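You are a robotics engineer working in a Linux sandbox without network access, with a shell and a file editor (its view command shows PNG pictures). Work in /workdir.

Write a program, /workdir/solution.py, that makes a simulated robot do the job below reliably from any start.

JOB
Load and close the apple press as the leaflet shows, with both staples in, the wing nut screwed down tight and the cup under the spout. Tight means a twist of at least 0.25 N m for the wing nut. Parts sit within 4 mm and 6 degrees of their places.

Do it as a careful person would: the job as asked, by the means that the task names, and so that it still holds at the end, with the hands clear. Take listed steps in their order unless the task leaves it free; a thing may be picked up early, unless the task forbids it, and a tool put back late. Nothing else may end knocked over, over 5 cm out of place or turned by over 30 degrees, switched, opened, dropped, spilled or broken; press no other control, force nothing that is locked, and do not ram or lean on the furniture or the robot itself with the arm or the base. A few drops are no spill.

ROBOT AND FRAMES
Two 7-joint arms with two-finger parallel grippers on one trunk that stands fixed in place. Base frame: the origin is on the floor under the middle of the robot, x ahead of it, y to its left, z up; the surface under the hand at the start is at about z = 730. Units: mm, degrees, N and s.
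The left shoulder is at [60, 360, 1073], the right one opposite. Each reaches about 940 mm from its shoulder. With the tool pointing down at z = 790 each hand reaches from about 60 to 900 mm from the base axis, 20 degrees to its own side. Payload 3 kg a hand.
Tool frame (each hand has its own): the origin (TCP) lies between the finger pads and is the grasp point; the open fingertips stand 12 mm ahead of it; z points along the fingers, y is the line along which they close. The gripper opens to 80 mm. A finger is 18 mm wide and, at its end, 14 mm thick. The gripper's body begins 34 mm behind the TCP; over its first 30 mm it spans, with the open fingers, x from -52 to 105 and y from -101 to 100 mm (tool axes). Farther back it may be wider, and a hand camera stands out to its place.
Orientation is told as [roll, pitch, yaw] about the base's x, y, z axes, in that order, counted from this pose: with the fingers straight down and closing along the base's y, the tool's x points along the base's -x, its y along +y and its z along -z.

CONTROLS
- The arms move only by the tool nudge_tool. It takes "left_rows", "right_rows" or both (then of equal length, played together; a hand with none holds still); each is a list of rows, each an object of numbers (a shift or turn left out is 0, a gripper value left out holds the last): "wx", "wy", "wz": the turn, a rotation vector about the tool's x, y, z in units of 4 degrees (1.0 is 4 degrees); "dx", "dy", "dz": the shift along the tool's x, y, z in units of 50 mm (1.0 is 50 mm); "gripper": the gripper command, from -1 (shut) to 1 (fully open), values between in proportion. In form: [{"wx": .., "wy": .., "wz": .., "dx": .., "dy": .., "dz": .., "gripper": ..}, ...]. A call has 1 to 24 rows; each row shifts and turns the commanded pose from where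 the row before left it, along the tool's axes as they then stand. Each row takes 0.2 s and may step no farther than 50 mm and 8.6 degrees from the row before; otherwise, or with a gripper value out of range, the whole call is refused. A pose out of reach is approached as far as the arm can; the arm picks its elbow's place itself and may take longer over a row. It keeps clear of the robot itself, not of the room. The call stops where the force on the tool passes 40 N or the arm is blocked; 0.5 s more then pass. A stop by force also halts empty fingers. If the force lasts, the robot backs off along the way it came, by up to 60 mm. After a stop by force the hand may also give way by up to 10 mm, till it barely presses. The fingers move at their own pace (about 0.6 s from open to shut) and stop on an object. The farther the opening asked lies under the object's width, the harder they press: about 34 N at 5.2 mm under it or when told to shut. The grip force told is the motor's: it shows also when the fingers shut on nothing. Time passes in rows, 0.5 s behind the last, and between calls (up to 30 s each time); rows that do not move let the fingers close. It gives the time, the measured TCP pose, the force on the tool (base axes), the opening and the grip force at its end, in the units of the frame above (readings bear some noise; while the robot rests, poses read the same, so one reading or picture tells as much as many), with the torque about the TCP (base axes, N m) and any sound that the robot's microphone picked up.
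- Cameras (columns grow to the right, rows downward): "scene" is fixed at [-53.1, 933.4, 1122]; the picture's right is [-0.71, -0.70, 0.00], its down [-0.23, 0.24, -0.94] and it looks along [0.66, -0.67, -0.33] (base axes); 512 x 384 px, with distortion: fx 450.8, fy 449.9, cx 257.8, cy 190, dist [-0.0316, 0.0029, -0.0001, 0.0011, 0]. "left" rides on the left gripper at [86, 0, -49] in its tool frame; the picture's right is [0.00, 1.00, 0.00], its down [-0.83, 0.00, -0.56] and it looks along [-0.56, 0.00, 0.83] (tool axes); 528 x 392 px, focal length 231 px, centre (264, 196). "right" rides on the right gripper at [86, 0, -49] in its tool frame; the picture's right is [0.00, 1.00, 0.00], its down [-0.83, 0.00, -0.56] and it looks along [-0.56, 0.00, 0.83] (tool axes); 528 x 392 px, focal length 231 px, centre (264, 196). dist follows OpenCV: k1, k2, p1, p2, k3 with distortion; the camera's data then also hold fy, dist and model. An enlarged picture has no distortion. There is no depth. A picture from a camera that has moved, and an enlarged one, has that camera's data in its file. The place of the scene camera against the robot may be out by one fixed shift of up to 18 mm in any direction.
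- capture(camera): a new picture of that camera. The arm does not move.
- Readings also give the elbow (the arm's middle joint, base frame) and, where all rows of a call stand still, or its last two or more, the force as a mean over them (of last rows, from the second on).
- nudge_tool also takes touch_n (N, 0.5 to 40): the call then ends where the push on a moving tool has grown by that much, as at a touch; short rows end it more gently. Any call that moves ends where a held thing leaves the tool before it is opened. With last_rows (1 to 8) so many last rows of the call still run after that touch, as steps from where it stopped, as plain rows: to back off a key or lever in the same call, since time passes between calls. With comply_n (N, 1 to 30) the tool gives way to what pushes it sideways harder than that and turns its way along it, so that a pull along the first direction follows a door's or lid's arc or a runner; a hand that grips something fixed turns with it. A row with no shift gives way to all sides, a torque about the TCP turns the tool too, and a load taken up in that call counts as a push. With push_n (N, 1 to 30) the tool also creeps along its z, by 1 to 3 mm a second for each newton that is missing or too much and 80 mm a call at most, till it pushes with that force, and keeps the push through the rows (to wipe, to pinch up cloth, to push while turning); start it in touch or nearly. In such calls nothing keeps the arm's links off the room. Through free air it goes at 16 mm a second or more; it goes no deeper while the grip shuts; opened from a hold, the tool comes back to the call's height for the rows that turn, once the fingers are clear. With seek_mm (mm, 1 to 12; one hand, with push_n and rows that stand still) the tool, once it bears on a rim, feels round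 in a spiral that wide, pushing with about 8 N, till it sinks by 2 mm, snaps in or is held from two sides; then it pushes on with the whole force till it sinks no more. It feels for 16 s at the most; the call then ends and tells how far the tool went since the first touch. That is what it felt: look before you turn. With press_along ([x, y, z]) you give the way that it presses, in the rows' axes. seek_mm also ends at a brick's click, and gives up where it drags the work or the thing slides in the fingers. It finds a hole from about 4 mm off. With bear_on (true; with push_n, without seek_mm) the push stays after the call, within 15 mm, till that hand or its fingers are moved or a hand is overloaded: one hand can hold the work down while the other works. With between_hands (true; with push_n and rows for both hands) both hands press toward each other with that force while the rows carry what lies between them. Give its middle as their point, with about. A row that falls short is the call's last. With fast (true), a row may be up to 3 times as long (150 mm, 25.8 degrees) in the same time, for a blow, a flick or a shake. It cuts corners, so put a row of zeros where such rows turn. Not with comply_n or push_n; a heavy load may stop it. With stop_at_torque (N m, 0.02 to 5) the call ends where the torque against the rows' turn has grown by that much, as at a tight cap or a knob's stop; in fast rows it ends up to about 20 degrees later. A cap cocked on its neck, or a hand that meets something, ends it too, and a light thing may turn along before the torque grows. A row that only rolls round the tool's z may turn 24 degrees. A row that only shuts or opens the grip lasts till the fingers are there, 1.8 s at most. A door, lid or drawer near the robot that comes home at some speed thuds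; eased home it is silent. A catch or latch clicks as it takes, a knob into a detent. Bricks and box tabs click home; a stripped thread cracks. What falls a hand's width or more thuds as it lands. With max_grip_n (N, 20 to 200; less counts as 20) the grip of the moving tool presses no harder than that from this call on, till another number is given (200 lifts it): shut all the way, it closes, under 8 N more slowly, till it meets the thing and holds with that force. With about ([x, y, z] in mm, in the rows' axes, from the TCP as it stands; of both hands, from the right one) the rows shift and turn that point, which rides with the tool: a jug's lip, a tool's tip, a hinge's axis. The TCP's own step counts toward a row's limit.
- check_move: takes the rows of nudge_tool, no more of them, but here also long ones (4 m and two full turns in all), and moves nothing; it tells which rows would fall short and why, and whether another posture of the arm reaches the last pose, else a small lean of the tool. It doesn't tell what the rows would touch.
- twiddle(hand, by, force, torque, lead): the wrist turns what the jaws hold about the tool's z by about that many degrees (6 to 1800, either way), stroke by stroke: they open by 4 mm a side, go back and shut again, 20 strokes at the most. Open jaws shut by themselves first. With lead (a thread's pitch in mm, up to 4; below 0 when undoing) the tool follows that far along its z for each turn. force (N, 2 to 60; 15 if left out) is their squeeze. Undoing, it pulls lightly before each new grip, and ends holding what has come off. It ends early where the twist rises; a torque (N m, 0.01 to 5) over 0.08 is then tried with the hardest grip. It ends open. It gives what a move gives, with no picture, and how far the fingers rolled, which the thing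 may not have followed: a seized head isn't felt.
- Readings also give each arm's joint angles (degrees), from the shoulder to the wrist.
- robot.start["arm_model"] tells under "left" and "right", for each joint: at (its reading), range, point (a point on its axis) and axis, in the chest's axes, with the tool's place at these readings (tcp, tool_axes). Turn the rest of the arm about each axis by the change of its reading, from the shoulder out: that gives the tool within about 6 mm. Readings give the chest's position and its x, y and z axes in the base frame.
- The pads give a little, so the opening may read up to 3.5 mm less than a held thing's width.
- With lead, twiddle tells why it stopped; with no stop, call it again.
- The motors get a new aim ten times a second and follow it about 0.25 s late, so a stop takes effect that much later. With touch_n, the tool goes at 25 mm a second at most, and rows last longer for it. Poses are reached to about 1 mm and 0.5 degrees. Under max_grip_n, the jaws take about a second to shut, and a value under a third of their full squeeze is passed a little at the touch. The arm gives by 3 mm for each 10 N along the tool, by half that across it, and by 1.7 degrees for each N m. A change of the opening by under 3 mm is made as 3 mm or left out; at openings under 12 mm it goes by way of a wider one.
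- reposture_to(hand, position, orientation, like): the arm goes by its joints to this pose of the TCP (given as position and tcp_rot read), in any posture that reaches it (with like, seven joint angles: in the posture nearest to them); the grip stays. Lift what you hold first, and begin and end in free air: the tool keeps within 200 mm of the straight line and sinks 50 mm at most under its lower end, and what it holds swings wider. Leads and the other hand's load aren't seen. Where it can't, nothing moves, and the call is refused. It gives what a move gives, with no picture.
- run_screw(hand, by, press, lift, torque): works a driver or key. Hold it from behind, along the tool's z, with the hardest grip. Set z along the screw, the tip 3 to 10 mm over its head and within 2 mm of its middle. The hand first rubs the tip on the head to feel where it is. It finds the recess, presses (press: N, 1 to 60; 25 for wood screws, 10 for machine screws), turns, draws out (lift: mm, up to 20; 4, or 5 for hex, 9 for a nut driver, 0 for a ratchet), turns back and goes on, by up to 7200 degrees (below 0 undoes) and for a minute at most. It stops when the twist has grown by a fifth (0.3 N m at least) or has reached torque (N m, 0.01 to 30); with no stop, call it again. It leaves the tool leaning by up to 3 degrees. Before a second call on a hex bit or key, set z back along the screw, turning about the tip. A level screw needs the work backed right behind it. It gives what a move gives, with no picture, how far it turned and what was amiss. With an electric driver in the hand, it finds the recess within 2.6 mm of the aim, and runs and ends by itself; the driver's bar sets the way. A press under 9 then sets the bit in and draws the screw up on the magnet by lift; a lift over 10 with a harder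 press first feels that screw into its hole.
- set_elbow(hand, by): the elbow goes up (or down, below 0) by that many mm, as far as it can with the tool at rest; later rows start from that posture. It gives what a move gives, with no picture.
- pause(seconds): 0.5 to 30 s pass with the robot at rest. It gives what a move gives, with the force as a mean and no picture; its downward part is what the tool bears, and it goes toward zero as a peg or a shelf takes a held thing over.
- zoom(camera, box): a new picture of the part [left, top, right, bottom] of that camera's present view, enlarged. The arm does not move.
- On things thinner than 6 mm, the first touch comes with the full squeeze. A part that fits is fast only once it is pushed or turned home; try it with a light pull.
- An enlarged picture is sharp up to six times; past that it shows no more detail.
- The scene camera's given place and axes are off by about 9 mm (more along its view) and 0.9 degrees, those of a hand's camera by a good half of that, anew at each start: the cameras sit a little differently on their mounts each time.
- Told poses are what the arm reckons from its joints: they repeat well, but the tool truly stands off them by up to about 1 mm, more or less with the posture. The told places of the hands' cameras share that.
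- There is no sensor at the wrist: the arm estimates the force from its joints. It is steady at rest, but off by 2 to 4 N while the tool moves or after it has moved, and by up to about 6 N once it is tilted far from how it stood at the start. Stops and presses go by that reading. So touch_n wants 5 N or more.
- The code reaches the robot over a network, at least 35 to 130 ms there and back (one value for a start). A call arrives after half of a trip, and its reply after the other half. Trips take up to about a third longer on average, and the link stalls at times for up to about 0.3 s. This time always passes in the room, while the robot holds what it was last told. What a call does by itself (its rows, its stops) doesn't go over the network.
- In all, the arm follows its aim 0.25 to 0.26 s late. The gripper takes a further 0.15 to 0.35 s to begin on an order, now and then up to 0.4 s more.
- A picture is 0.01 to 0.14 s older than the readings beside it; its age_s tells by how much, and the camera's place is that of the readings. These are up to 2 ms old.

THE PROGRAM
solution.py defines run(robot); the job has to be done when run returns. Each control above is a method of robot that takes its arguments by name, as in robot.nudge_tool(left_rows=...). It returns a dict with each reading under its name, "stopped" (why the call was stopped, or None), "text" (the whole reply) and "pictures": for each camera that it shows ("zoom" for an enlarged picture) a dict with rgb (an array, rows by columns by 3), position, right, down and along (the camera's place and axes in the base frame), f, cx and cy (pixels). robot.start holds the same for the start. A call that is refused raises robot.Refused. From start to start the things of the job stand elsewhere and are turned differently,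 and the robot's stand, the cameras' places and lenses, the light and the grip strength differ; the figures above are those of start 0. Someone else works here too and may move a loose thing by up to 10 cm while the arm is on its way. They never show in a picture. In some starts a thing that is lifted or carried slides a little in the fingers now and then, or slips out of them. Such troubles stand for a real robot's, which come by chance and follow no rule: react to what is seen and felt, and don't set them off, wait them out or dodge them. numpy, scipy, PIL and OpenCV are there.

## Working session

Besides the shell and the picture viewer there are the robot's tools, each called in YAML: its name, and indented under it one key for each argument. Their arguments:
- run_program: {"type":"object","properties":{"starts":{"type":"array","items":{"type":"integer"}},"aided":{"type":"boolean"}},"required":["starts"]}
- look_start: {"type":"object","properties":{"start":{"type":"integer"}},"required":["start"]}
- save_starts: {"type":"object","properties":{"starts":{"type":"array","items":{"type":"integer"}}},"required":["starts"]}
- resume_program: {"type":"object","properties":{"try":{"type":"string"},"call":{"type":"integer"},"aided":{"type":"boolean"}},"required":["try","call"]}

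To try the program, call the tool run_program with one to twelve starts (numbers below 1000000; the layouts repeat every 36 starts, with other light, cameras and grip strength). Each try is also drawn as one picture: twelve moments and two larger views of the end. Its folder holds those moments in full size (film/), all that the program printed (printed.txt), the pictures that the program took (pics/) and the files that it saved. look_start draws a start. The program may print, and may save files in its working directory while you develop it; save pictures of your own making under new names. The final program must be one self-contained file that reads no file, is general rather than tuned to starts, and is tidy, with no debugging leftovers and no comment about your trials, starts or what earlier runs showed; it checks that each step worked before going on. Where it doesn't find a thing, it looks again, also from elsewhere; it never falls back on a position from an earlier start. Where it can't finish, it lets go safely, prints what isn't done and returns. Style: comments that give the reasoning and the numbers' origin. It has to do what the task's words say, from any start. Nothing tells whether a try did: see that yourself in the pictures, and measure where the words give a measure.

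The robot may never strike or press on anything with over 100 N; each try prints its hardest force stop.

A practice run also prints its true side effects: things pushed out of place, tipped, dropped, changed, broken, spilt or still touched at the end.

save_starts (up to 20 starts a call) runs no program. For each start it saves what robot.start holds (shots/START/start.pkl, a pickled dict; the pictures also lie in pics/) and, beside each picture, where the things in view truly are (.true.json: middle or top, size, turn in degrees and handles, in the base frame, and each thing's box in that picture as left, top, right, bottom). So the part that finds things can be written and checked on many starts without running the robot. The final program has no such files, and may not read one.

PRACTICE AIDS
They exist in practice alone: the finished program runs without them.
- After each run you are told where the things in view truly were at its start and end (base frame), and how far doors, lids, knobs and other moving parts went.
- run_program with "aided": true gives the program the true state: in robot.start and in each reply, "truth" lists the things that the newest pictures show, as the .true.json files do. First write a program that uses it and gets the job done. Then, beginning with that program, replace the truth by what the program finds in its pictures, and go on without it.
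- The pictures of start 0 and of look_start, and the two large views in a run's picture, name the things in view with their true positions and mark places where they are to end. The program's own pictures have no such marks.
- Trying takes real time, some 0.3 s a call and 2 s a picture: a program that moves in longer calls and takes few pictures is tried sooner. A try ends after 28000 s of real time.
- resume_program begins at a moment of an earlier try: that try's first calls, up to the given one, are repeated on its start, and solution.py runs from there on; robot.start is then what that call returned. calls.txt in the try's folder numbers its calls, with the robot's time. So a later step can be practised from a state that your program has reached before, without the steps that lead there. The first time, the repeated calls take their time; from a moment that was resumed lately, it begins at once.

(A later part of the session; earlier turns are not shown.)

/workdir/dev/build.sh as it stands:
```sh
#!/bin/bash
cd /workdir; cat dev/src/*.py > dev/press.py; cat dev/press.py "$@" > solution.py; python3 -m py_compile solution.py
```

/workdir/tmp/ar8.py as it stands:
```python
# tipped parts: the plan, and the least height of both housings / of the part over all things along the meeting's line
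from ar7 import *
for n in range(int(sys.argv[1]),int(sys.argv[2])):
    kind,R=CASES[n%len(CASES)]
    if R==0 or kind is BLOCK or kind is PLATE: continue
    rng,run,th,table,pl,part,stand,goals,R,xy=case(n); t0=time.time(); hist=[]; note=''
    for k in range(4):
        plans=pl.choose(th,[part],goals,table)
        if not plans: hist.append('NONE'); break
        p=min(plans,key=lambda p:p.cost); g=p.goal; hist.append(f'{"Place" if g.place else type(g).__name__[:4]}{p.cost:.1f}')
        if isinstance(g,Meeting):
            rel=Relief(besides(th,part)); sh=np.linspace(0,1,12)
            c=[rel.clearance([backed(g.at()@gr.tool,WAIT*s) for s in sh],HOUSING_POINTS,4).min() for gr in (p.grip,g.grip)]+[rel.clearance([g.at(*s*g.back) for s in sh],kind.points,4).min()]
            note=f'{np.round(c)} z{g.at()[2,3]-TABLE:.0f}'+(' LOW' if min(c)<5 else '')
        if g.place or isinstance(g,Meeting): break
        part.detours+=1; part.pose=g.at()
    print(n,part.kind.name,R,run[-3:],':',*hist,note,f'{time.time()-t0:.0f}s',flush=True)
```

```bash
cd /workdir && sed -n '160,190p' runs/056_start317/dev.txt | cut -c1-220; echo; sed -n '1,20p' runs/058_start300/dev.txt | cut -c1-220; cat dev/dev.py | head -70; cat dev/cfg7.py
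```

```text
387      loc stand 0.77 710 by [-0.4, 0.2, 0.0] 0.1 err [-0.4, 1.5, -0.3] -0.2 tilt 0.0/0
389      held staple 0.77 168 by [-0.0, -0.2, -0.2] 0.3 err [-1.2, 0.9, -0.5] -0.1 tilt 0.3/0
389      loc stand 0.76 749 by [-0.2, -0.3, 0.0] 0.1 err [-0.6, 1.2, -0.3] -0.3 tilt 0.0/0
400      lower True [0.2, 0.1, -0.6] w 21.4 F [1.5, -1.0, -0.6]
400      pin True ['err [-0.6, 1.1, -0.1] 0.0 tilt 0.0/0', 'err [-0.4, 0.3, -0.1] -0.3 tilt 0.0/0']
405      loc stand 0.74 1471 by [-0.3, 0.1, 0.0] 0.1 err [-0.9, 1.3, -0.3] -0.4 tilt 0.0/0
405      loc staple 0.8 226 by [-0.3, 0.2, -0.0] 0.8 err [-0.2, 0.4, -0.0] -1.1 tilt 0.0/0
405      loc staple 0.77 224 by [0.0, -0.1, 0.1] 0.4 err [-0.2, 0.3, 0.1] -1.1 tilt 0.4/0
405      misfit staple 0.16
405      misfit basket half 0.3
405      loc staple 0.8 226 by [-0.0, -0.0, 0.0] 0.1 err [-0.2, 0.4, -0.0] -1.2 tilt 0.0/0
405      loc staple 0.77 224 by [0.0, -0.1, 0.1] 0.4 err [-0.2, 0.3, 0.1] -1.1 tilt 0.4/0
405      misfit staple 0.18
405      misfit basket half 0.31
405 == staple rest 1 left lean -20 roll 0.0 skew 0 cost 10.7 DRAG [56.0, 83.0] [644.0, 262.0, 741.0] grip [-17.0, 1.0, 18.0] t 758.2
412      loc staple 0.74 163 by [-0.2, -0.8, 0.3] 1.2 err [-0.9, 0.4, -0.6] -0.9 tilt 70.9/70
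412      loc stand 0.49 312 by [-0.2, -0.6, 0.0] 0.0 err [-1.1, 0.7, -0.3] -0.4 tilt 0.0/0
418      loc staple 0.75 45 by [-0.0, -0.0, -0.4] 0.5 err [-1.0, 0.4, -0.9] -0.6 tilt 70.8/70
419       stopped: stopped in row 9 (left hand): the force on the tool passed its limit at 40 N (the readings are from after the stop); the commanded
420 PRINT Looking again: the staple has been moved to where a grip fits.
423 look around staple [701.0, 345.0, 741.0]
440      loc stand 0.61 1353 by [-0.0, 0.6, 0.0] 0.0 err [-1.2, 1.3, -0.3] -0.4 tilt 0.0/0
440      misfit basket half 0.36
440      misfit staple 0.16
440      misfit basket half 0.4
440    find staple 48 s [(np.float64(0.91), 1, [648.0, 267.0, 734.0], 'err [-0.5, 1.3, -0.5] 0.1 tilt 90.0/90')]
440 missing []
440 == staple rest 1 left lean -20 roll 0 skew 0 cost 6.2 MEET z260 lean 0 place [648.0, 267.0, 734.0] grip [-12.0, 0.0, 14.0] t 811.9
449      loc staple 0.72 145 by [-0.4, -0.7, 0.0] 0.4 err [-0.9, 0.6, -0.5] 0.5 tilt 90.0/90
449      loc stand 0.48 414 by [-0.2, -0.6, 0.0] 0.0 err [-1.4, 0.7, -0.3] -0.4 tilt 0.0/0
455      loc staple 0.7 125 by [0.4, -1.5, 0.0] 0.0 err [-0.5, -1.0, -0.5] 0.5 tilt 90.0/90

3 look around basket half [827.0, 274.0, 825.0]
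16      loc stand 0.62 620 by [-1.1, 1.0, 0.0] 0.1 err [-2.1, 0.0, -0.3] -0.2 tilt 0.0/0
16      misfit bag 0.31
16      misfit bag 0.18
16      misfit basket half 0.24
16    find basket half 68 s [(np.float64(0.86), 2, [833.0, 274.0, 770.0], 'err [-1.1, -0.6, 0.4] -0.4 tilt 90.0/90')]
16 missing []
16 == basket half rest 2 left lean 20 roll 0.0 skew 0 cost 13.3 DRAG [86.0, 51.0] [833.0, 274.0, 770.0] grip [0.0, 98.0, 44.0] t 674.8
18       reposture left 
18 PRINT repo ok [647.0, 297.0, 1088.0] [6.0, -2.0, 0.0, 125.0, -4.0, 37.0, -171.0] [22.0, -2.0, -16.0, 125.0, -4.0, 37.0, -171.0]
22      loc basket half 0.64 405 by [-0.5, 0.3, -0.0] 0.1 err [-1.6, -0.3, 0.4] -0.3 tilt 90.0/90
22      loc basket half 0.64 403 by [0.1, -0.1, 0.2] 0.3 err [-1.5, -0.4, 0.6] -0.2 tilt 90.3/90
22      loc stand 0.53 81 by [-0.4, 0.1, 0.0] 0.1 err [-2.4, 0.1, -0.3] -0.2 tilt 0.0/0
27       stopped: stopped in row 1 (left hand): the force on the tool passed its limit at 40 N (the readings are from after the stop); the commanded
27 PRINT the left hand ended 1 mm short (stopped in row 1 (left hand): the force on the tool passed its limit at 40 N (the readings are from after the stop); the commanded pose is now the measured one)
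30 == basket half rest 2 left lean 20 roll 0.0 skew 0 cost 13.2 DRAG [86.0, 51.0] [832.0, 275.0, 770.0] grip [0.0, 98.0, 44.0] t 736.5
35      loc basket half 0.63 405 by [0.6, 0.3, -0.0] 0.1 err [-1.1, -0.0, 0.4] -0.3 tilt 90.0/90
35      loc basket half 0.63 404 by [0.0, 0.0, -0.1] 0.3 err [-1.1, 0.0, 0.3] -0.3 tilt 90.3/90
35      loc stand 0.53 83 by [0.2, 0.1, 0.0] 0.0 err [-2.2, 0.2, -0.3] -0.2 tilt 0.0/0
41      loc basket half 0.62 326 by [-0.2, -0.1, -0.0] 0.0 err [-1.3, -0.1, 0.4] -0.4 tilt 90.0/90


# ======================================================= DEV ONLY
import pickle, traceback, time
KN={'press stand':(STAND,(40,0)),'basket half':(BASKET,(0,44)),'pomace bag':(BAG,(0,43.5)),'press board':(BOARD,(0,37.7)),'basket staple':(STAPLE,(0,0)),'press block':(BLOCK,(0,0)),'thrust plate':(PLATE,(0,0)),'juice cup':(CUP,(0,0)),'wing nut':(NUT,(0,0))}
LOG=[]; NOTES=[]; LINES=[]; MARKS=[]
DROPS={}   # kind name -> list of (height, shift, tilt) used on successive takes of upright parts
SHIFTS={}  # kind name -> list of (x, y, releases without the check for strays) used on successive placings
def f1(v,n=1): return np.round(np.array(v,float),n).tolist()
def say(*a): LINES.append(' '.join(map(str,(len(LOG),)+a)))
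_print=print
def print(*a): say('PRINT',*a); _print(len(LOG),*[str(x).replace('Looking again: the ','> ').replace(' out of the fingers','')[:900] for x in a])
class LogLink(Link):
    truth=None
    def call(self,tool,**a):
        r=super().call(tool,**a); d=dict(r)
        if d.get('pictures'):
            d['pictures']={k:{**v,'rgb':cv2.imencode('.jpg',v['rgb'],[1,97,cv2.IMWRITE_JPEG_SAMPLING_FACTOR,cv2.IMWRITE_JPEG_SAMPLING_FACTOR_444])[1]} for k,v in d['pictures'].items()} if tool=='capture' else {}
        LOG.append((tool,a,d))
        if tool=='capture': self.truth=r.get('truth')
        if r.get('stopped') and 'by as much as was asked' not in r['stopped']: say('      stopped:',r['stopped'][:130])
        if tool=='check_move' and 'every row is in reach' not in r['text']: say('      check:',r['text'][:300])
        if tool=='reposture_to': say('      reposture',a['hand'],'LOADED' if JOB[0].hands[a['hand']].thing else '')
        for line in r['text'].split('\n'):
            if 'sound' in line.lower() or 'heard' in line.lower(): say('      ',line)
        return r
JOB=[None]
def terr(thing):
    tr=JOB[0].hands['left'].link.truth or []
    c=[t for t in tr if t['name'] in KN and KN[t['name']][0] is thing.kind]
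    if not c: return ''
    m=apply(thing.pose,(*KN[c[0]['name']][1],thing.kind.shape.middle[2])); t=min(c,key=lambda t:norm(t['centre']-m))
    return f"err {f1(m-t['centre'])} {round(wrap(yaw_of(thing.pose)-t['yaw'],thing.kind.upright.period or 1e-9),1)} tilt {round(tilt_of(thing.pose),1)}/{t['tilt']}"
_locate=locate
def locate(views,things,scene,spreads,pivot=None,starts=None,least=25,margin=0.04):
    thing=things[0]; p=thing.pose; m=thing.middle(); r=_locate(views,things,scene,spreads,pivot,starts,least,margin); tag='held' if spreads is IN_HAND else 'loc'
    if pivot is not None or thing.kind in (RING,JOB[0].kind) or (r is not None and r<0.5):
        say('    ',tag,thing.kind.name,r and round(r,2),support(views,things,scene)[1],'by',f1(thing.middle()-m),round(apart(p,thing.pose)[1],1),terr(thing))
    return r
_look=Hand.look
def look(self):
    v=_look(self); NOTES.append((len(LOG),self.name,self.pose,self.width,self.camera.pose.copy(),self.camera.tint,[(t.kind.name,t.pose.copy(),bool(t.place)) for t in JOB[0].things])); v.note=len(NOTES)-1; return v
Hand.look=look
_lower=Hand.lower
def lower(self,pose,fall=0.0):
    r=_lower(self,pose,fall); say('     lower',r,f1(self.pose[:3,3]-self.tool_for(pose)[:3,3]),'w',self.width,'F',f1(self.reading('wrist_force')))
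    if not r: print('high',self.thing.kind.name)
    return r
Hand.lower=lower
_grasp=Hand.grasp
def grasp(self,thing,grip):
    off=apart(self.pose,thing.pose@grip.tool)[0]; _grasp(self,thing,grip); say('     grasp',self.name,'w',self.width,'of',round(grip.width,1),'off',round(off,1),'F',f1(self.reading('wrist_force')))
Hand.grasp=grasp
_find=Finder.find
def find(self,seats=(),fallen=False):
    t=time.time(); r=_find(self,seats,fallen)
    MARKS.append((len(LOG),[v.note for v in self.views],self.kind.name,[(t.kind.name,t.pose.copy(),bool(t.place)) for t in self.known],JOB[0].table,self.window,list(seats),fallen))
    if fallen or len(r)<self.kind.count: say('   find',self.kind.name,round(time.time()-t),'s',[(round(self.merit(t),2),t.kind.rests.index(t.rest),f1(t.middle(),0),terr(t)) for t in r])
    return r
Finder.find=find
class DevJob(Job):
    kind=None
    def transfer(self,plan):
        g=plan.grip; self.kind=plan.thing.kind; go=plan.goal
        say('==',self.kind.name,'rest',self.kind.rests.index(g.rest),plan.hand,'lean',g.lean,'roll',g.roll,'skew',round(g.skew),'cost',round(plan.cost,1),'place' if go.place else f'MEET z{go.at()[2,3]-TABLE:.0f} lean {go.grip.lean} {"place" if go.onward else "TABLE"}' if isinstance(go,Meeting) else f'DRAG {f1((go.at()-plan.thing.pose)[:2,3],0)}' if isinstance(go,Drag) else 'TABLE',f1(plan.thing.middle(),0),'grip',f1(g.tool[:3,3],0),'t',self.hands['left'].link.readings['time_s'])
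        self.plan=plan
        if go.place and SHIFTS.get(self.kind.name) and (s:=SHIFTS[self.kind.name].pop(0)):
            own=go.own; go.own=own@frame((s[0],s[1],0))
            try: super().transfer(plan)
            except Trouble as t:

_r=np.random.default_rng()
CHANCE={'bag':.45,'basket half':.45,'staple':.45,'board':.45,'block':.3,'thrust plate':.5,'wing nut':.5,'cup':.5}
LEFT=Counter({k.name:k.count for k in SEARCH_ORDER})
_take=DevJob.take
def take(self,hand,thing,grip):
    _take(self,hand,thing,grip); name=thing.kind.name
    if LEFT[name]>0:
        LEFT[name]-=1
        if _r.random()<CHANCE[name]:
            way=self.plan.path[2:-2]
            if not hand.reaches(way): return
            rows=rows_along(hand.pose,way,30.,7.); n=int(min(3+_r.exponential(5),len(rows)-3)); rows=rows[:n+2]
            if n<2: return
            rows[n-2]['gripper']=float(min((hand.width+30)/40-1,1)); held=hand.held; hand.thing=None
            hand.play(rows); thing.pose=hand.pose@held; hand.jaws(0); hand.play([{}]*3)
            raise Lost(thing,'was DROPPED')
DevJob.take=take
```

```bash
cd /workdir && export OMP_NUM_THREADS=1 OPENBLAS_NUM_THREADS=1 && cp -r dev/src dev/src_v14 && ./dev/build.sh && cp solution.py dev/solution_v14.py && cd tmp && (timeout 280 python ar8.py 0 60 > r15a.txt 2>&1 &) ; cd /workdir/tmp; timeout 280 python ar8.py 150 210 > r15b.txt 2>&1; sleep 15; cat r15?.txt | wc -l; grep -h "LOW\|NONE\|Error" r15?.txt; cd .. ; ./dev/build.sh dev/dev.py dev/cfg7.py
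```

```text
73
185 bag 1 303 : NONE  3s
```

run_program:
  starts: [360,361,362,363,364,365,366,367,368,369,370,371]
  aided: true

```text
start 360: the program ran to its end; ended at 1931 s after 1185 calls; force stops 0; side effects: none; picture: runs/067_start360/film.png
truly, at the start (base frame, mm): press stand middle [591.0, 139.0, 854.0], turned -92.0 degrees; basket half middle [393.0, 391.0, 774.0], turned 170.0 degrees; pomace bag middle [857.0, 457.0, 767.0], turned -70.0 degrees; press board middle [636.0, -147.0, 744.0], turned -75.0 degrees; basket staple middle [658.0, 661.0, 764.0], turned -58.0 degrees; press block middle [526.0, -132.0, 741.0], turned 173.0 degrees; press block middle [413.0, 106.0, 741.0], turned 165.0 degrees; basket half middle [858.0, 221.0, 774.0], turned -102.0 degrees; pomace bag middle [652.0, 436.0, 767.0], turned 105.0 degrees; press board middle [747.0, -122.0, 744.0], turned -90.0 degrees; basket staple middle [605.0, 628.0, 764.0], turned -58.0 degrees; press block middle [350.0, -44.0, 741.0], turned 17.0 degrees; press block middle [597.0, -281.0, 741.0], turned -96.0 degrees; thrust plate middle [504.0, -362.0, 740.0], turned 175.0 degrees; juice cup middle [368.0, 652.0, 752.0], turned -159.0 degrees; wing nut middle [647.0, -375.0, 745.0], turned -33.0 degrees
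truly, at the end (base frame, mm): press stand middle [591.0, 139.0, 854.0], turned -92.0 degrees; basket half middle [635.0, 177.0, 850.0], turned -92.0 degrees; pomace bag middle [636.0, 177.0, 847.0], turned -92.0 degrees; press board middle [628.0, 177.0, 898.0], turned -92.0 degrees; basket staple middle [588.0, 84.0, 880.0], turned -92.0 degrees; press block middle [590.0, 139.0, 907.0], turned -92.0 degrees; basket half middle [548.0, 181.0, 850.0], turned 88.0 degrees; pomace bag middle [548.0, 180.0, 847.0], turned 88.0 degrees; press board middle [556.0, 181.0, 898.0], turned 88.0 degrees; press block middle [561.0, 179.0, 929.0], turned 177.0 degrees; press block middle [593.0, 218.0, 907.0], turned -92.0 degrees; thrust plate middle [591.0, 178.0, 950.0], turned 170.0 degrees; juice cup middle [586.0, 34.0, 770.0], turned 109.0 degrees; wing nut middle [592.0, 179.0, 975.0], turned -6.0 degrees
67 > bag was DROPPED.
184 > basket half was DROPPED.
433 > board was DROPPED.
539 > block was DROPPED.
579 > block was DROPPED.
619 > block was DROPPED.
713 > left hand touched something on its way to the block.
875 > thrust plate was DROPPED.
946 > wing nut was DROPPED.
1185 The press is loaded and closed, the wing nut is tight and the cup is under the spout.

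start 361: the program ran to its end; ended at 2164 s after 1303 calls; force stops 0; side effects: none; picture: runs/067_start361/film.png
truly, at the start (base frame, mm): press stand middle [622.0, 283.0, 854.0], turned 170.0 degrees; basket half middle [358.0, 509.0, 774.0], turned -170.0 degrees; pomace bag middle [737.0, 524.0, 767.0], turned -86.0 degrees; press board middle [646.0, 16.0, 744.0], turned -80.0 degrees; basket staple middle [683.0, 808.0, 764.0], turned -58.0 degrees; press block middle [317.0, -50.0, 741.0], turned 135.0 degrees; press block middle [365.0, 156.0, 741.0], turned -39.0 degrees; basket half middle [591.0, 578.0, 774.0], turned -100.0 degrees; pomace bag middle [847.0, 700.0, 767.0], turned -62.0 degrees; press board middle [746.0, 56.0, 744.0], turned -89.0 degrees; basket staple middle [630.0, 775.0, 764.0], turned -58.0 degrees; press block middle [519.0, -45.0, 741.0], turned 63.0 degrees; press block middle [495.0, -177.0, 741.0], turned -86.0 degrees; thrust plate middle [526.0, 66.0, 740.0], turned 99.0 degrees; juice cup middle [332.0, 734.0, 752.0], turned 168.0 degrees; wing nut middle [755.0, -141.0, 745.0], turned -64.0 degrees
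truly, at the end (base frame, mm): press stand middle [622.0, 283.0, 854.0], turned 170.0 degrees; basket half middle [654.0, 234.0, 850.0], turned 170.0 degrees; pomace bag middle [655.0, 234.0, 847.0], turned 170.0 degrees; press board middle [669.0, 312.0, 898.0], turned -10.0 degrees; basket staple middle [569.0, 293.0, 880.0], turned -10.0 degrees; press block middle [623.0, 283.0, 907.0], turned 170.0 degrees; press block middle [701.0, 269.0, 907.0], turned -10.0 degrees; basket half middle [670.0, 320.0, 850.0], turned -10.0 degrees; pomace bag middle [669.0, 319.0, 847.0], turned -9.0 degrees; press board middle [655.0, 240.0, 898.0], turned 170.0 degrees; basket staple middle [755.0, 260.0, 880.0], turned -10.0 degrees; press block middle [667.0, 306.0, 929.0], turned -99.0 degrees; press block middle [657.0, 246.0, 929.0], turned -100.0 degrees; thrust plate middle [663.0, 276.0, 950.0], turned -77.0 degrees; juice cup middle [519.0, 300.0, 770.0], turned -131.0 degrees; wing nut middle [662.0, 276.0, 975.0], turned -125.0 degrees
64 > bag was DROPPED.
206 > basket half was DROPPED.
241 > basket half was DROPPED.
389 > staple was DROPPED.
562 > board was DROPPED.
644 > block was DROPPED.
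691 > block was DROPPED.
729 > block was DROPPED.
837 > block slipped.
956 > thrust plate was DROPPED.
994 > thrust plate has been moved to where a grip fits.
1251 > cup was DROPPED.
1303 The press is loaded and closed, the wing nut is tight and the cup is under the spout.

start 362: the program ran to its end; ended at 2413 s after 1406 calls; force stops 0; side effects: none; picture: runs/067_start362/film.png
truly, at the start (base frame, mm): press stand middle [646.0, 155.0, 854.0], turned 179.0 degrees; basket half middle [436.0, 598.0, 774.0], turned -107.0 degrees; pomace bag middle [787.0, 400.0, 767.0], turned -32.0 degrees; press board middle [631.0, -114.0, 744.0], turned -96.0 degrees; basket staple middle [702.0, 701.0, 764.0], turned -68.0 degrees; press block middle [314.0, 176.0, 741.0], turned -150.0 degrees; press block middle [478.0, -56.0, 741.0], turned -143.0 degrees; basket half middle [601.0, 457.0, 774.0], turned -80.0 degrees; pomace bag middle [896.0, 547.0, 767.0], turned 178.0 degrees; press board middle [752.0, -64.0, 744.0], turned -99.0 degrees; basket staple middle [645.0, 677.0, 764.0], turned -68.0 degrees; press block middle [422.0, 59.0, 741.0], turned 17.0 degrees; press block middle [512.0, -192.0, 741.0], turned 168.0 degrees; thrust plate middle [649.0, -270.0, 740.0], turned -155.0 degrees; juice cup middle [312.0, 286.0, 752.0], turned -169.0 degrees; wing nut middle [765.0, -281.0, 745.0], turned 69.0 degrees
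truly, at the end (base frame, mm): press stand middle [646.0, 155.0, 854.0], turned 179.0 degrees; basket half middle [686.0, 198.0, 850.0], turned -1.0 degrees; pomace bag middle [686.0, 198.0, 847.0], turned -1.0 degrees; press board middle [686.0, 117.0, 898.0], turned 179.0 degrees; basket staple middle [782.0, 153.0, 880.0], turned -177.0 degrees; press block middle [647.0, 155.0, 907.0], turned 179.0 degrees; press block middle [726.0, 155.0, 907.0], turned 179.0 degrees; basket half middle [686.0, 111.0, 850.0], turned 179.0 degrees; pomace bag middle [685.0, 111.0, 847.0], turned -1.0 degrees; press board middle [687.0, 192.0, 898.0], turned -1.0 degrees; basket staple middle [591.0, 156.0, 880.0], turned 0.0 degrees; press block middle [686.0, 185.0, 929.0], turned 89.0 degrees; press block middle [686.0, 125.0, 929.0], turned -91.0 degrees; thrust plate middle [687.0, 155.0, 950.0], turned -179.0 degrees; juice cup middle [541.0, 157.0, 770.0], turned -91.0 degrees; wing nut middle [686.0, 154.0, 975.0], turned 16.0 degrees
64 > bag was DROPPED.
204 > basket half was DROPPED.
248 > basket half was DROPPED.
413 > staple was DROPPED.
552 > board was DROPPED.
593 > board was DROPPED.
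759 > block slipped.
801 > block was DROPPED.
845 > block was DROPPED.
991 > thrust plate was DROPPED.
1022 > thrust plate slipped.
1055 > thrust plate slipped.
1325 > cup was DROPPED.
1406 The press is loaded and closed, the wing nut is tight and the cup is under the spout.

start 363: the program ran to its end; ended at 1824 s after 1091 calls; force stops 0; side effects: none; picture: runs/067_start363/film.png
truly, at the start (base frame, mm): press stand middle [405.0, 205.0, 854.0], turned 171.0 degrees; basket half middle [409.0, 539.0, 774.0], turned -81.0 degrees; pomace bag middle [876.0, 292.0, 767.0], turned -150.0 degrees; press board middle [643.0, -98.0, 744.0], turned -99.0 degrees; basket staple middle [677.0, 644.0, 764.0], turned -96.0 degrees; press block middle [385.0, -64.0, 741.0], turned 169.0 degrees; press block middle [671.0, -249.0, 741.0], turned 137.0 degrees; basket half middle [594.0, 468.0, 774.0], turned -115.0 degrees; pomace bag middle [792.0, 487.0, 767.0], turned 94.0 degrees; press board middle [764.0, -52.0, 744.0], turned -88.0 degrees; basket staple middle [615.0, 651.0, 764.0], turned -96.0 degrees; press block middle [625.0, 99.0, 741.0], turned -175.0 degrees; press block middle [385.0, -220.0, 741.0], turned 164.0 degrees; thrust plate middle [551.0, -292.0, 740.0], turned 153.0 degrees; juice cup middle [590.0, 786.0, 752.0], turned 38.0 degrees; wing nut middle [769.0, -270.0, 745.0], turned -82.0 degrees
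truly, at the end (base frame, mm): press stand middle [405.0, 205.0, 854.0], turned 171.0 degrees; basket half middle [450.0, 242.0, 850.0], turned -8.0 degrees; press board middle [439.0, 163.0, 898.0], turned 171.0 degrees; basket staple middle [539.0, 185.0, 880.0], turned 171.0 degrees; press block middle [406.0, 206.0, 907.0], turned 171.0 degrees; press block middle [439.0, 170.0, 929.0], turned 81.0 degrees; basket half middle [438.0, 156.0, 850.0], turned 172.0 degrees; pomace bag middle [437.0, 157.0, 847.0], turned 171.0 degrees; press board middle [450.0, 237.0, 898.0], turned -9.0 degrees; basket staple middle [351.0, 214.0, 880.0], turned 172.0 degrees; press block middle [485.0, 193.0, 907.0], turned 171.0 degrees; press block middle [449.0, 229.0, 929.0], turned -98.0 degrees; thrust plate middle [445.0, 200.0, 950.0], turned 152.0 degrees; juice cup middle [300.0, 222.0, 770.0], turned 29.0 degrees; wing nut middle [445.0, 199.0, 975.0], turned -108.0 degrees
165 > basket half was DROPPED.
239 > staple was DROPPED.
271 > staple was DROPPED.
519 > block was DROPPED.
576 > block was DROPPED.
624 > block was DROPPED.
697 > block slipped.
799 > thrust plate was DROPPED.
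1091 The press is loaded and closed, the wing nut is tight and the cup is under the spout.

start 364: the program ran to its end; ended at 1792 s after 1048 calls; force stops 0; side effects: none; picture: runs/067_start364/film.png
truly, at the start (base frame, mm): press stand middle [578.0, 83.0, 854.0], turned -8.0 degrees; basket half middle [476.0, 340.0, 774.0], turned -44.0 degrees; pomace bag middle [847.0, 301.0, 767.0], turned -122.0 degrees; press board middle [627.0, -148.0, 744.0], turned -88.0 degrees; basket staple middle [643.0, 548.0, 764.0], turned -115.0 degrees; press block middle [525.0, -172.0, 741.0], turned 131.0 degrees; press block middle [744.0, -363.0, 741.0], turned 160.0 degrees; basket half middle [693.0, 336.0, 774.0], turned -88.0 degrees; pomace bag middle [884.0, 513.0, 767.0], turned -14.0 degrees; press board middle [720.0, -167.0, 744.0], turned -93.0 degrees; basket staple middle [587.0, 574.0, 764.0], turned -115.0 degrees; press block middle [308.0, -5.0, 741.0], turned 148.0 degrees; press block middle [436.0, -321.0, 741.0], turned -92.0 degrees; thrust plate middle [634.0, -315.0, 740.0], turned -101.0 degrees; juice cup middle [408.0, 527.0, 752.0], turned 153.0 degrees; wing nut middle [619.0, -470.0, 745.0], turned 175.0 degrees
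truly, at the end (base frame, mm): press stand middle [578.0, 84.0, 854.0], turned -8.0 degrees; basket half middle [545.0, 132.0, 850.0], turned -8.0 degrees; pomace bag middle [534.0, 46.0, 847.0], turned 172.0 degrees; press board middle [534.0, 53.0, 898.0], turned 172.0 degrees; basket staple middle [446.0, 103.0, 880.0], turned -8.0 degrees; press block middle [579.0, 83.0, 907.0], turned 173.0 degrees; press block middle [543.0, 120.0, 929.0], turned 82.0 degrees; basket half middle [533.0, 46.0, 850.0], turned 172.0 degrees; pomace bag middle [545.0, 133.0, 847.0], turned -8.0 degrees; press board middle [545.0, 126.0, 898.0], turned -8.0 degrees; basket staple middle [635.0, 77.0, 880.0], turned 172.0 degrees; press block middle [501.0, 94.0, 907.0], turned 172.0 degrees; press block middle [536.0, 60.0, 929.0], turned -97.0 degrees; thrust plate middle [540.0, 90.0, 950.0], turned -120.0 degrees; juice cup middle [683.0, 68.0, 770.0], turned 144.0 degrees; wing nut middle [539.0, 89.0, 975.0], turned 107.0 degrees
65 > bag was DROPPED.
234 > staple was DROPPED.
377 > board was DROPPED.
522 > block was DROPPED.
573 > block was DROPPED.
751 > thrust plate was DROPPED.
817 > wing nut was DROPPED.
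1048 The press is loaded and closed, the wing nut is tight and the cup is under the spout.

start 365: the program ran to its end; ended at 1018 s after 535 calls; force stops 0; side effects: none; picture: runs/067_start365/film.png
truly, at the start (base frame, mm): press stand middle [554.0, 282.0, 854.0], turned -87.0 degrees; basket half middle [339.0, 667.0, 774.0], turned 100.0 degrees; pomace bag middle [838.0, 520.0, 767.0], turned 18.0 degrees; press board middle [642.0, 12.0, 744.0], turned -97.0 degrees; basket staple middle [578.0, 765.0, 764.0], turned -98.0 degrees; press block middle [542.0, 26.0, 741.0], turned -143.0 degrees; press block middle [396.0, -179.0, 741.0], turned 113.0 degrees; basket half middle [641.0, 588.0, 774.0], turned -103.0 degrees; pomace bag middle [827.0, 705.0, 767.0], turned -97.0 degrees; press board middle [755.0, 22.0, 744.0], turned -89.0 degrees; basket staple middle [517.0, 774.0, 764.0], turned -98.0 degrees; press block middle [362.0, 54.0, 741.0], turned 34.0 degrees; press block middle [547.0, -113.0, 741.0], turned -173.0 degrees; thrust plate middle [656.0, -151.0, 740.0], turned -125.0 degrees; juice cup middle [591.0, 859.0, 752.0], turned -90.0 degrees; wing nut middle [804.0, -211.0, 745.0], turned -74.0 degrees
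truly, at the end (base frame, mm): press stand middle [554.0, 282.0, 854.0], turned -87.0 degrees; basket half middle [507.0, 319.0, 850.0], turned 93.0 degrees; pomace bag middle [507.0, 318.0, 847.0], turned 93.0 degrees; press board middle [642.0, 12.0, 744.0], turned -97.0 degrees; basket staple middle [546.0, 417.0, 880.0], turned -86.0 degrees; press block middle [542.0, 26.0, 741.0], turned -143.0 degrees; press block middle [396.0, -179.0, 741.0], turned 113.0 degrees; basket half middle [595.0, 324.0, 850.0], turned -87.0 degrees; pomace bag middle [596.0, 325.0, 847.0], turned -87.0 degrees; press board middle [755.0, 22.0, 744.0], turned -89.0 degrees; basket staple middle [544.0, 449.0, 734.0], turned 6.0 degrees; press block middle [362.0, 54.0, 741.0], turned 34.0 degrees; press block middle [547.0, -113.0, 741.0], turned -173.0 degrees; thrust plate middle [656.0, -151.0, 740.0], turned -125.0 degrees; juice cup middle [591.0, 859.0, 752.0], turned -90.0 degrees; wing nut middle [804.0, -211.0, 745.0], turned -74.0 degrees
121 > basket half does not show where it was.
157 > basket half was DROPPED.
302 > staple was DROPPED.
323 Looking again: no grip brings the staple to where it has to go.
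347 Looking again: no grip brings the staple to where it has to go.
373 Looking again: no grip brings the staple to where it has to go.
399 Looking again: no grip brings the staple to where it has to go.
425 Looking again: no grip brings the staple to where it has to go.
451 Looking again: no grip brings the staple to where it has to go.
477 Looking again: no grip brings the staple to where it has to go.
503 Looking again: no grip brings the staple to where it has to go.
529 Giving up: the staple does not get into its place.
535 Not done, since these are not in place: staple, board, board, block, block, block, block, thrust plate, wing nut, cup.

start 366: the program ran to its end; ended at 1640 s after 955 calls; force stops 0; side effects: none; picture: runs/067_start366/film.png
truly, at the start (base frame, mm): press stand middle [432.0, 158.0, 854.0], turned -175.0 degrees; basket half middle [487.0, 496.0, 774.0], turned 102.0 degrees; pomace bag middle [822.0, 455.0, 767.0], turned -177.0 degrees; press board middle [584.0, -123.0, 744.0], turned -100.0 degrees; basket staple middle [651.0, 650.0, 764.0], turned -90.0 degrees; press block middle [570.0, 1.0, 741.0], turned -99.0 degrees; press block middle [746.0, -84.0, 741.0], turned 63.0 degrees; basket half middle [644.0, 443.0, 774.0], turned -87.0 degrees; pomace bag middle [773.0, 577.0, 767.0], turned -127.0 degrees; press board middle [805.0, 250.0, 744.0], turned 11.0 degrees; basket staple middle [589.0, 650.0, 764.0], turned -90.0 degrees; press block middle [729.0, 96.0, 741.0], turned -23.0 degrees; press block middle [386.0, -70.0, 741.0], turned -99.0 degrees; thrust plate middle [561.0, -319.0, 740.0], turned 93.0 degrees; juice cup middle [395.0, 699.0, 752.0], turned 50.0 degrees; wing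 nut middle [743.0, -234.0, 745.0], turned -108.0 degrees
truly, at the end (base frame, mm): press stand middle [432.0, 158.0, 854.0], turned -175.0 degrees; basket half middle [475.0, 118.0, 850.0], turned -175.0 degrees; pomace bag middle [476.0, 118.0, 847.0], turned -176.0 degrees; press board middle [476.0, 124.0, 898.0], turned -175.0 degrees; basket staple middle [567.0, 169.0, 880.0], turned -175.0 degrees; press block middle [432.0, 157.0, 907.0], turned -175.0 degrees; press block middle [475.0, 132.0, 929.0], turned 95.0 degrees; basket half middle [469.0, 205.0, 850.0], turned 5.0 degrees; pomace bag middle [469.0, 205.0, 847.0], turned 5.0 degrees; press board middle [469.0, 199.0, 898.0], turned 5.0 degrees; basket staple middle [377.0, 154.0, 880.0], turned 5.0 degrees; press block middle [471.0, 191.0, 929.0], turned 95.0 degrees; press block middle [512.0, 165.0, 907.0], turned -175.0 degrees; thrust plate middle [473.0, 162.0, 950.0], turned 93.0 degrees; juice cup middle [327.0, 148.0, 770.0], turned -126.0 degrees; wing nut middle [472.0, 161.0, 975.0], turned -174.0 degrees
130 > basket half was DROPPED.
306 > staple was DROPPED.
409 > board slipped.
663 > thrust plate slipped.
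731 > wing nut was DROPPED.
955 The press is loaded and closed, the wing nut is tight and the cup is under the spout.

start 367: the program ran to its end; ended at 1939 s after 1122 calls; force stops 0; side effects: none; picture: runs/067_start367/film.png
truly, at the start (base frame, mm): press stand middle [585.0, 135.0, 854.0], turned -90.0 degrees; basket half middle [378.0, 217.0, 774.0], turned -103.0 degrees; pomace bag middle [773.0, 344.0, 767.0], turned 75.0 degrees; press board middle [640.0, -149.0, 744.0], turned -86.0 degrees; basket staple middle [701.0, 645.0, 764.0], turned -69.0 degrees; press block middle [321.0, -80.0, 741.0], turned -110.0 degrees; press block middle [432.0, -206.0, 741.0], turned -90.0 degrees; basket half middle [564.0, 418.0, 774.0], turned -66.0 degrees; pomace bag middle [832.0, 595.0, 767.0], turned -31.0 degrees; press board middle [747.0, -149.0, 744.0], turned -97.0 degrees; basket staple middle [643.0, 623.0, 764.0], turned -69.0 degrees; press block middle [517.0, -115.0, 741.0], turned 132.0 degrees; press block middle [497.0, -272.0, 741.0], turned 92.0 degrees; thrust plate middle [659.0, -289.0, 740.0], turned -95.0 degrees; juice cup middle [309.0, 528.0, 752.0], turned 26.0 degrees; wing nut middle [766.0, -333.0, 745.0], turned 120.0 degrees
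truly, at the end (base frame, mm): press stand middle [585.0, 135.0, 854.0], turned -90.0 degrees; basket half middle [540.0, 175.0, 850.0], turned 90.0 degrees; pomace bag middle [540.0, 175.0, 847.0], turned 90.0 degrees; press board middle [621.0, 173.0, 898.0], turned -90.0 degrees; basket staple middle [583.0, 78.0, 880.0], turned 90.0 degrees; press block middle [584.0, 134.0, 907.0], turned -90.0 degrees; press block middle [582.0, 213.0, 907.0], turned -90.0 degrees; basket half middle [627.0, 174.0, 850.0], turned -90.0 degrees; press board middle [547.0, 173.0, 898.0], turned 90.0 degrees; basket staple middle [583.0, 268.0, 880.0], turned -90.0 degrees; press block middle [553.0, 173.0, 929.0], turned 180.0 degrees; press block middle [614.0, 173.0, 929.0], turned 1.0 degrees; thrust plate middle [583.0, 175.0, 950.0], turned -126.0 degrees; juice cup middle [585.0, 30.0, 770.0], turned -34.0 degrees; wing nut middle [584.0, 175.0, 975.0], turned 131.0 degrees
131 > basket half was DROPPED.
180 > basket half was DROPPED.
329 > staple was DROPPED.
408 > staple has been moved to where a grip fits.
440 > staple has been moved to where a grip fits.
472 > staple has been moved to where a grip fits.
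749 > block was DROPPED.
889 > wing nut was DROPPED.
1122 The press is loaded and closed, the wing nut is tight and the cup is under the spout.

start 368: the program ran to its end; ended at 1589 s after 966 calls; force stops 0; side effects: none; picture: runs/067_start368/film.png
truly, at the start (base frame, mm): press stand middle [594.0, 193.0, 854.0], turned 94.0 degrees; basket half middle [352.0, 468.0, 774.0], turned -164.0 degrees; pomace bag middle [919.0, 243.0, 767.0], turned 151.0 degrees; press board middle [615.0, -119.0, 744.0], turned -78.0 degrees; basket staple middle [671.0, 673.0, 764.0], turned -89.0 degrees; press block middle [424.0, 37.0, 741.0], turned 15.0 degrees; press block middle [467.0, -165.0, 741.0], turned 90.0 degrees; basket half middle [593.0, 484.0, 774.0], turned -85.0 degrees; pomace bag middle [793.0, 603.0, 767.0], turned -17.0 degrees; press board middle [725.0, -65.0, 744.0], turned -87.0 degrees; basket staple middle [609.0, 672.0, 764.0], turned -89.0 degrees; press block middle [537.0, -12.0, 741.0], turned 90.0 degrees; press block middle [481.0, -256.0, 741.0], turned -174.0 degrees; thrust plate middle [578.0, -347.0, 740.0], turned -124.0 degrees; juice cup middle [433.0, 591.0, 752.0], turned -156.0 degrees; wing nut middle [730.0, -235.0, 745.0], turned 112.0 degrees
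truly, at the end (base frame, mm): press stand middle [593.0, 193.0, 854.0], turned 94.0 degrees; basket half middle [552.0, 151.0, 850.0], turned 94.0 degrees; pomace bag middle [552.0, 150.0, 847.0], turned 94.0 degrees; press board middle [632.0, 155.0, 898.0], turned -86.0 degrees; basket staple middle [588.0, 248.0, 880.0], turned -86.0 degrees; press block middle [591.0, 193.0, 907.0], turned 94.0 degrees; press block middle [599.0, 113.0, 907.0], turned 94.0 degrees; basket half middle [639.0, 156.0, 850.0], turned -86.0 degrees; pomace bag middle [639.0, 155.0, 847.0], turned -86.0 degrees; press board middle [558.0, 152.0, 898.0], turned 95.0 degrees; basket staple middle [602.0, 59.0, 880.0], turned -87.0 degrees; press block middle [566.0, 151.0, 929.0], turned -175.0 degrees; press block middle [625.0, 155.0, 929.0], turned -175.0 degrees; thrust plate middle [595.0, 153.0, 950.0], turned -122.0 degrees; juice cup middle [587.0, 298.0, 770.0], turned -149.0 degrees; wing nut middle [596.0, 153.0, 975.0], turned 65.0 degrees
98 > bag was DROPPED.
164 > basket half was DROPPED.
270 > staple was DROPPED.
606 > thrust plate was DROPPED.
678 > wing nut was DROPPED.
915 > cup was DROPPED.
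966 The press is loaded and closed, the wing nut is tight and the cup is under the spout.

start 369: the program ran to its end; ended at 1788 s after 1125 calls; force stops 0; side effects: none; picture: runs/067_start369/film.png
truly, at the start (base frame, mm): press stand middle [624.0, 239.0, 854.0], turned -88.0 degrees; basket half middle [387.0, 500.0, 774.0], turned -114.0 degrees; pomace bag middle [833.0, 381.0, 767.0], turned 90.0 degrees; press board middle [644.0, -21.0, 744.0], turned -103.0 degrees; basket staple middle [624.0, 743.0, 764.0], turned -79.0 degrees; press block middle [427.0, 142.0, 741.0], turned -81.0 degrees; press block middle [436.0, -87.0, 741.0], turned -89.0 degrees; basket half middle [582.0, 537.0, 774.0], turned -85.0 degrees; pomace bag middle [774.0, 606.0, 767.0], turned 76.0 degrees; press board middle [763.0, -14.0, 744.0], turned -94.0 degrees; basket staple middle [563.0, 730.0, 764.0], turned -79.0 degrees; press block middle [392.0, 21.0, 741.0], turned 70.0 degrees; press block middle [373.0, -178.0, 741.0], turned -27.0 degrees; thrust plate middle [615.0, -262.0, 740.0], turned -94.0 degrees; juice cup middle [401.0, 679.0, 752.0], turned -59.0 degrees; wing nut middle [758.0, -300.0, 745.0], turned -57.0 degrees
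truly, at the end (base frame, mm): press stand middle [624.0, 239.0, 854.0], turned -88.0 degrees; basket half middle [580.0, 278.0, 850.0], turned 92.0 degrees; press board middle [659.0, 280.0, 898.0], turned -88.0 degrees; press block middle [653.0, 281.0, 929.0], turned -178.0 degrees; basket half middle [667.0, 280.0, 850.0], turned -88.0 degrees; press board middle [586.0, 279.0, 898.0], turned 92.0 degrees; basket staple middle [620.0, 374.0, 880.0], turned -88.0 degrees; press block middle [621.0, 320.0, 907.0], turned -88.0 degrees; thrust plate middle [623.0, 280.0, 950.0], turned -96.0 degrees; juice cup middle [629.0, 132.0, 770.0], turned -164.0 degrees; wing nut middle [623.0, 279.0, 975.0], turned -97.0 degrees
63 > bag was DROPPED.
98 > bag was DROPPED.
204 > basket half was DROPPED.
345 > staple was DROPPED.
417 > staple slipped.
664 > block was DROPPED.
822 high thrust plate
1045 > cup was DROPPED.
1125 The press is loaded and closed, the wing nut is tight and the cup is under the spout.

start 370: the program ran to its end; ended at 2120 s after 1248 calls; force stops 0; side effects: none; picture: runs/067_start370/film.png
truly, at the start (base frame, mm): press stand middle [566.0, 254.0, 854.0], turned -6.0 degrees; basket half middle [447.0, 475.0, 774.0], turned -176.0 degrees; pomace bag middle [866.0, 421.0, 767.0], turned 8.0 degrees; press board middle [690.0, -59.0, 744.0], turned -91.0 degrees; basket staple middle [725.0, 727.0, 764.0], turned -84.0 degrees; press block middle [498.0, 62.0, 741.0], turned -119.0 degrees; press block middle [536.0, -63.0, 741.0], turned -83.0 degrees; basket half middle [554.0, 601.0, 774.0], turned -8.0 degrees; pomace bag middle [855.0, 655.0, 767.0], turned -47.0 degrees; press board middle [799.0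, -25.0, 744.0], turned -95.0 degrees; basket staple middle [664.0, 720.0, 764.0], turned -84.0 degrees; press block middle [550.0, -16.0, 741.0], turned -92.0 degrees; press block middle [419.0, -153.0, 741.0], turned -28.0 degrees; thrust plate middle [713.0, -240.0, 740.0], turned 119.0 degrees; juice cup middle [498.0, 735.0, 752.0], turned -17.0 degrees; wing nut middle [818.0, -202.0, 745.0], turned -93.0 degrees
truly, at the end (base frame, mm): press stand middle [566.0, 254.0, 854.0], turned -6.0 degrees; basket half middle [522.0, 214.0, 850.0], turned 174.0 degrees; pomace bag middle [532.0, 301.0, 847.0], turned -6.0 degrees; press board middle [525.0, 220.0, 898.0], turned 175.0 degrees; basket staple middle [622.0, 248.0, 880.0], turned 174.0 degrees; press block middle [568.0, 252.0, 907.0], turned 174.0 degrees; press block middle [525.0, 226.0, 929.0], turned -95.0 degrees; basket half middle [531.0, 301.0, 850.0], turned -6.0 degrees; pomace bag middle [522.0, 214.0, 847.0], turned 174.0 degrees; press board middle [531.0, 292.0, 898.0], turned -5.0 degrees; basket staple middle [433.0, 267.0, 880.0], turned 174.0 degrees; press block middle [530.0, 287.0, 929.0], turned -95.0 degrees; press block middle [488.0, 260.0, 907.0], turned -5.0 degrees; thrust plate middle [527.0, 257.0, 950.0], turned -158.0 degrees; juice cup middle [672.0, 243.0, 770.0], turned -88.0 degrees; wing nut middle [526.0, 258.0, 975.0], turned -163.0 degrees
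98 > bag was DROPPED.
350 > board was DROPPED.
393 > board was DROPPED.
632 > block was DROPPED.
751 > block was DROPPED.
826 > block slipped.
932 > thrust plate was DROPPED.
962 > thrust plate slipped.
1197 > cup was DROPPED.
1248 The press is loaded and closed, the wing nut is tight and the cup is under the spout.

start 371: the program ran to its end; ended at 2006 s after 1198 calls; force stops 0; side effects: none; picture: runs/067_start371/film.png
truly, at the start (base frame, mm): press stand middle [585.0, 77.0, 854.0], turned -90.0 degrees; basket half middle [331.0, 348.0, 774.0], turned -73.0 degrees; pomace bag middle [772.0, 131.0, 767.0], turned 97.0 degrees; press board middle [637.0, -200.0, 744.0], turned -82.0 degrees; basket staple middle [614.0, 600.0, 764.0], turned -58.0 degrees; press block middle [515.0, -122.0, 741.0], turned -89.0 degrees; press block middle [442.0, -203.0, 741.0], turned -99.0 degrees; basket half middle [584.0, 374.0, 774.0], turned -98.0 degrees; pomace bag middle [810.0, 457.0, 767.0], turned 97.0 degrees; press board middle [747.0, -172.0, 744.0], turned -90.0 degrees; basket staple middle [561.0, 568.0, 764.0], turned -58.0 degrees; press block middle [371.0, -5.0, 741.0], turned -165.0 degrees; press block middle [443.0, -298.0, 741.0], turned 159.0 degrees; thrust plate middle [641.0, -402.0, 740.0], turned 10.0 degrees; juice cup middle [773.0, 262.0, 752.0], turned 52.0 degrees; wing nut middle [735.0, -352.0, 745.0], turned -92.0 degrees
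truly, at the end (base frame, mm): press stand middle [585.0, 77.0, 854.0], turned -90.0 degrees; basket half middle [540.0, 116.0, 850.0], turned 90.0 degrees; pomace bag middle [628.0, 117.0, 847.0], turned -90.0 degrees; press block middle [554.0, 116.0, 929.0], turned 0.0 degrees; press block middle [583.0, 76.0, 907.0], turned -89.0 degrees; basket half middle [627.0, 117.0, 850.0], turned -89.0 degrees; pomace bag middle [540.0, 116.0, 847.0], turned 90.0 degrees; press board middle [547.0, 117.0, 898.0], turned 91.0 degrees; basket staple middle [583.0, 211.0, 880.0], turned -90.0 degrees; press block middle [582.0, 157.0, 907.0], turned -90.0 degrees; juice cup middle [584.0, -28.0, 770.0], turned -73.0 degrees
97 > bag was DROPPED.
235 > basket half seems to be off its place.
389 > board slipped.
486 > block does not show where it was.
534 > block was DROPPED.
571 > block was DROPPED.
645 > block slipped.
695 > block was DROPPED.
855 > thrust plate was DROPPED.
925 > wing nut was DROPPED.
1139 > cup was DROPPED.
1198 The press is loaded and closed, the wing nut is tight and the cup is under the spout.
```

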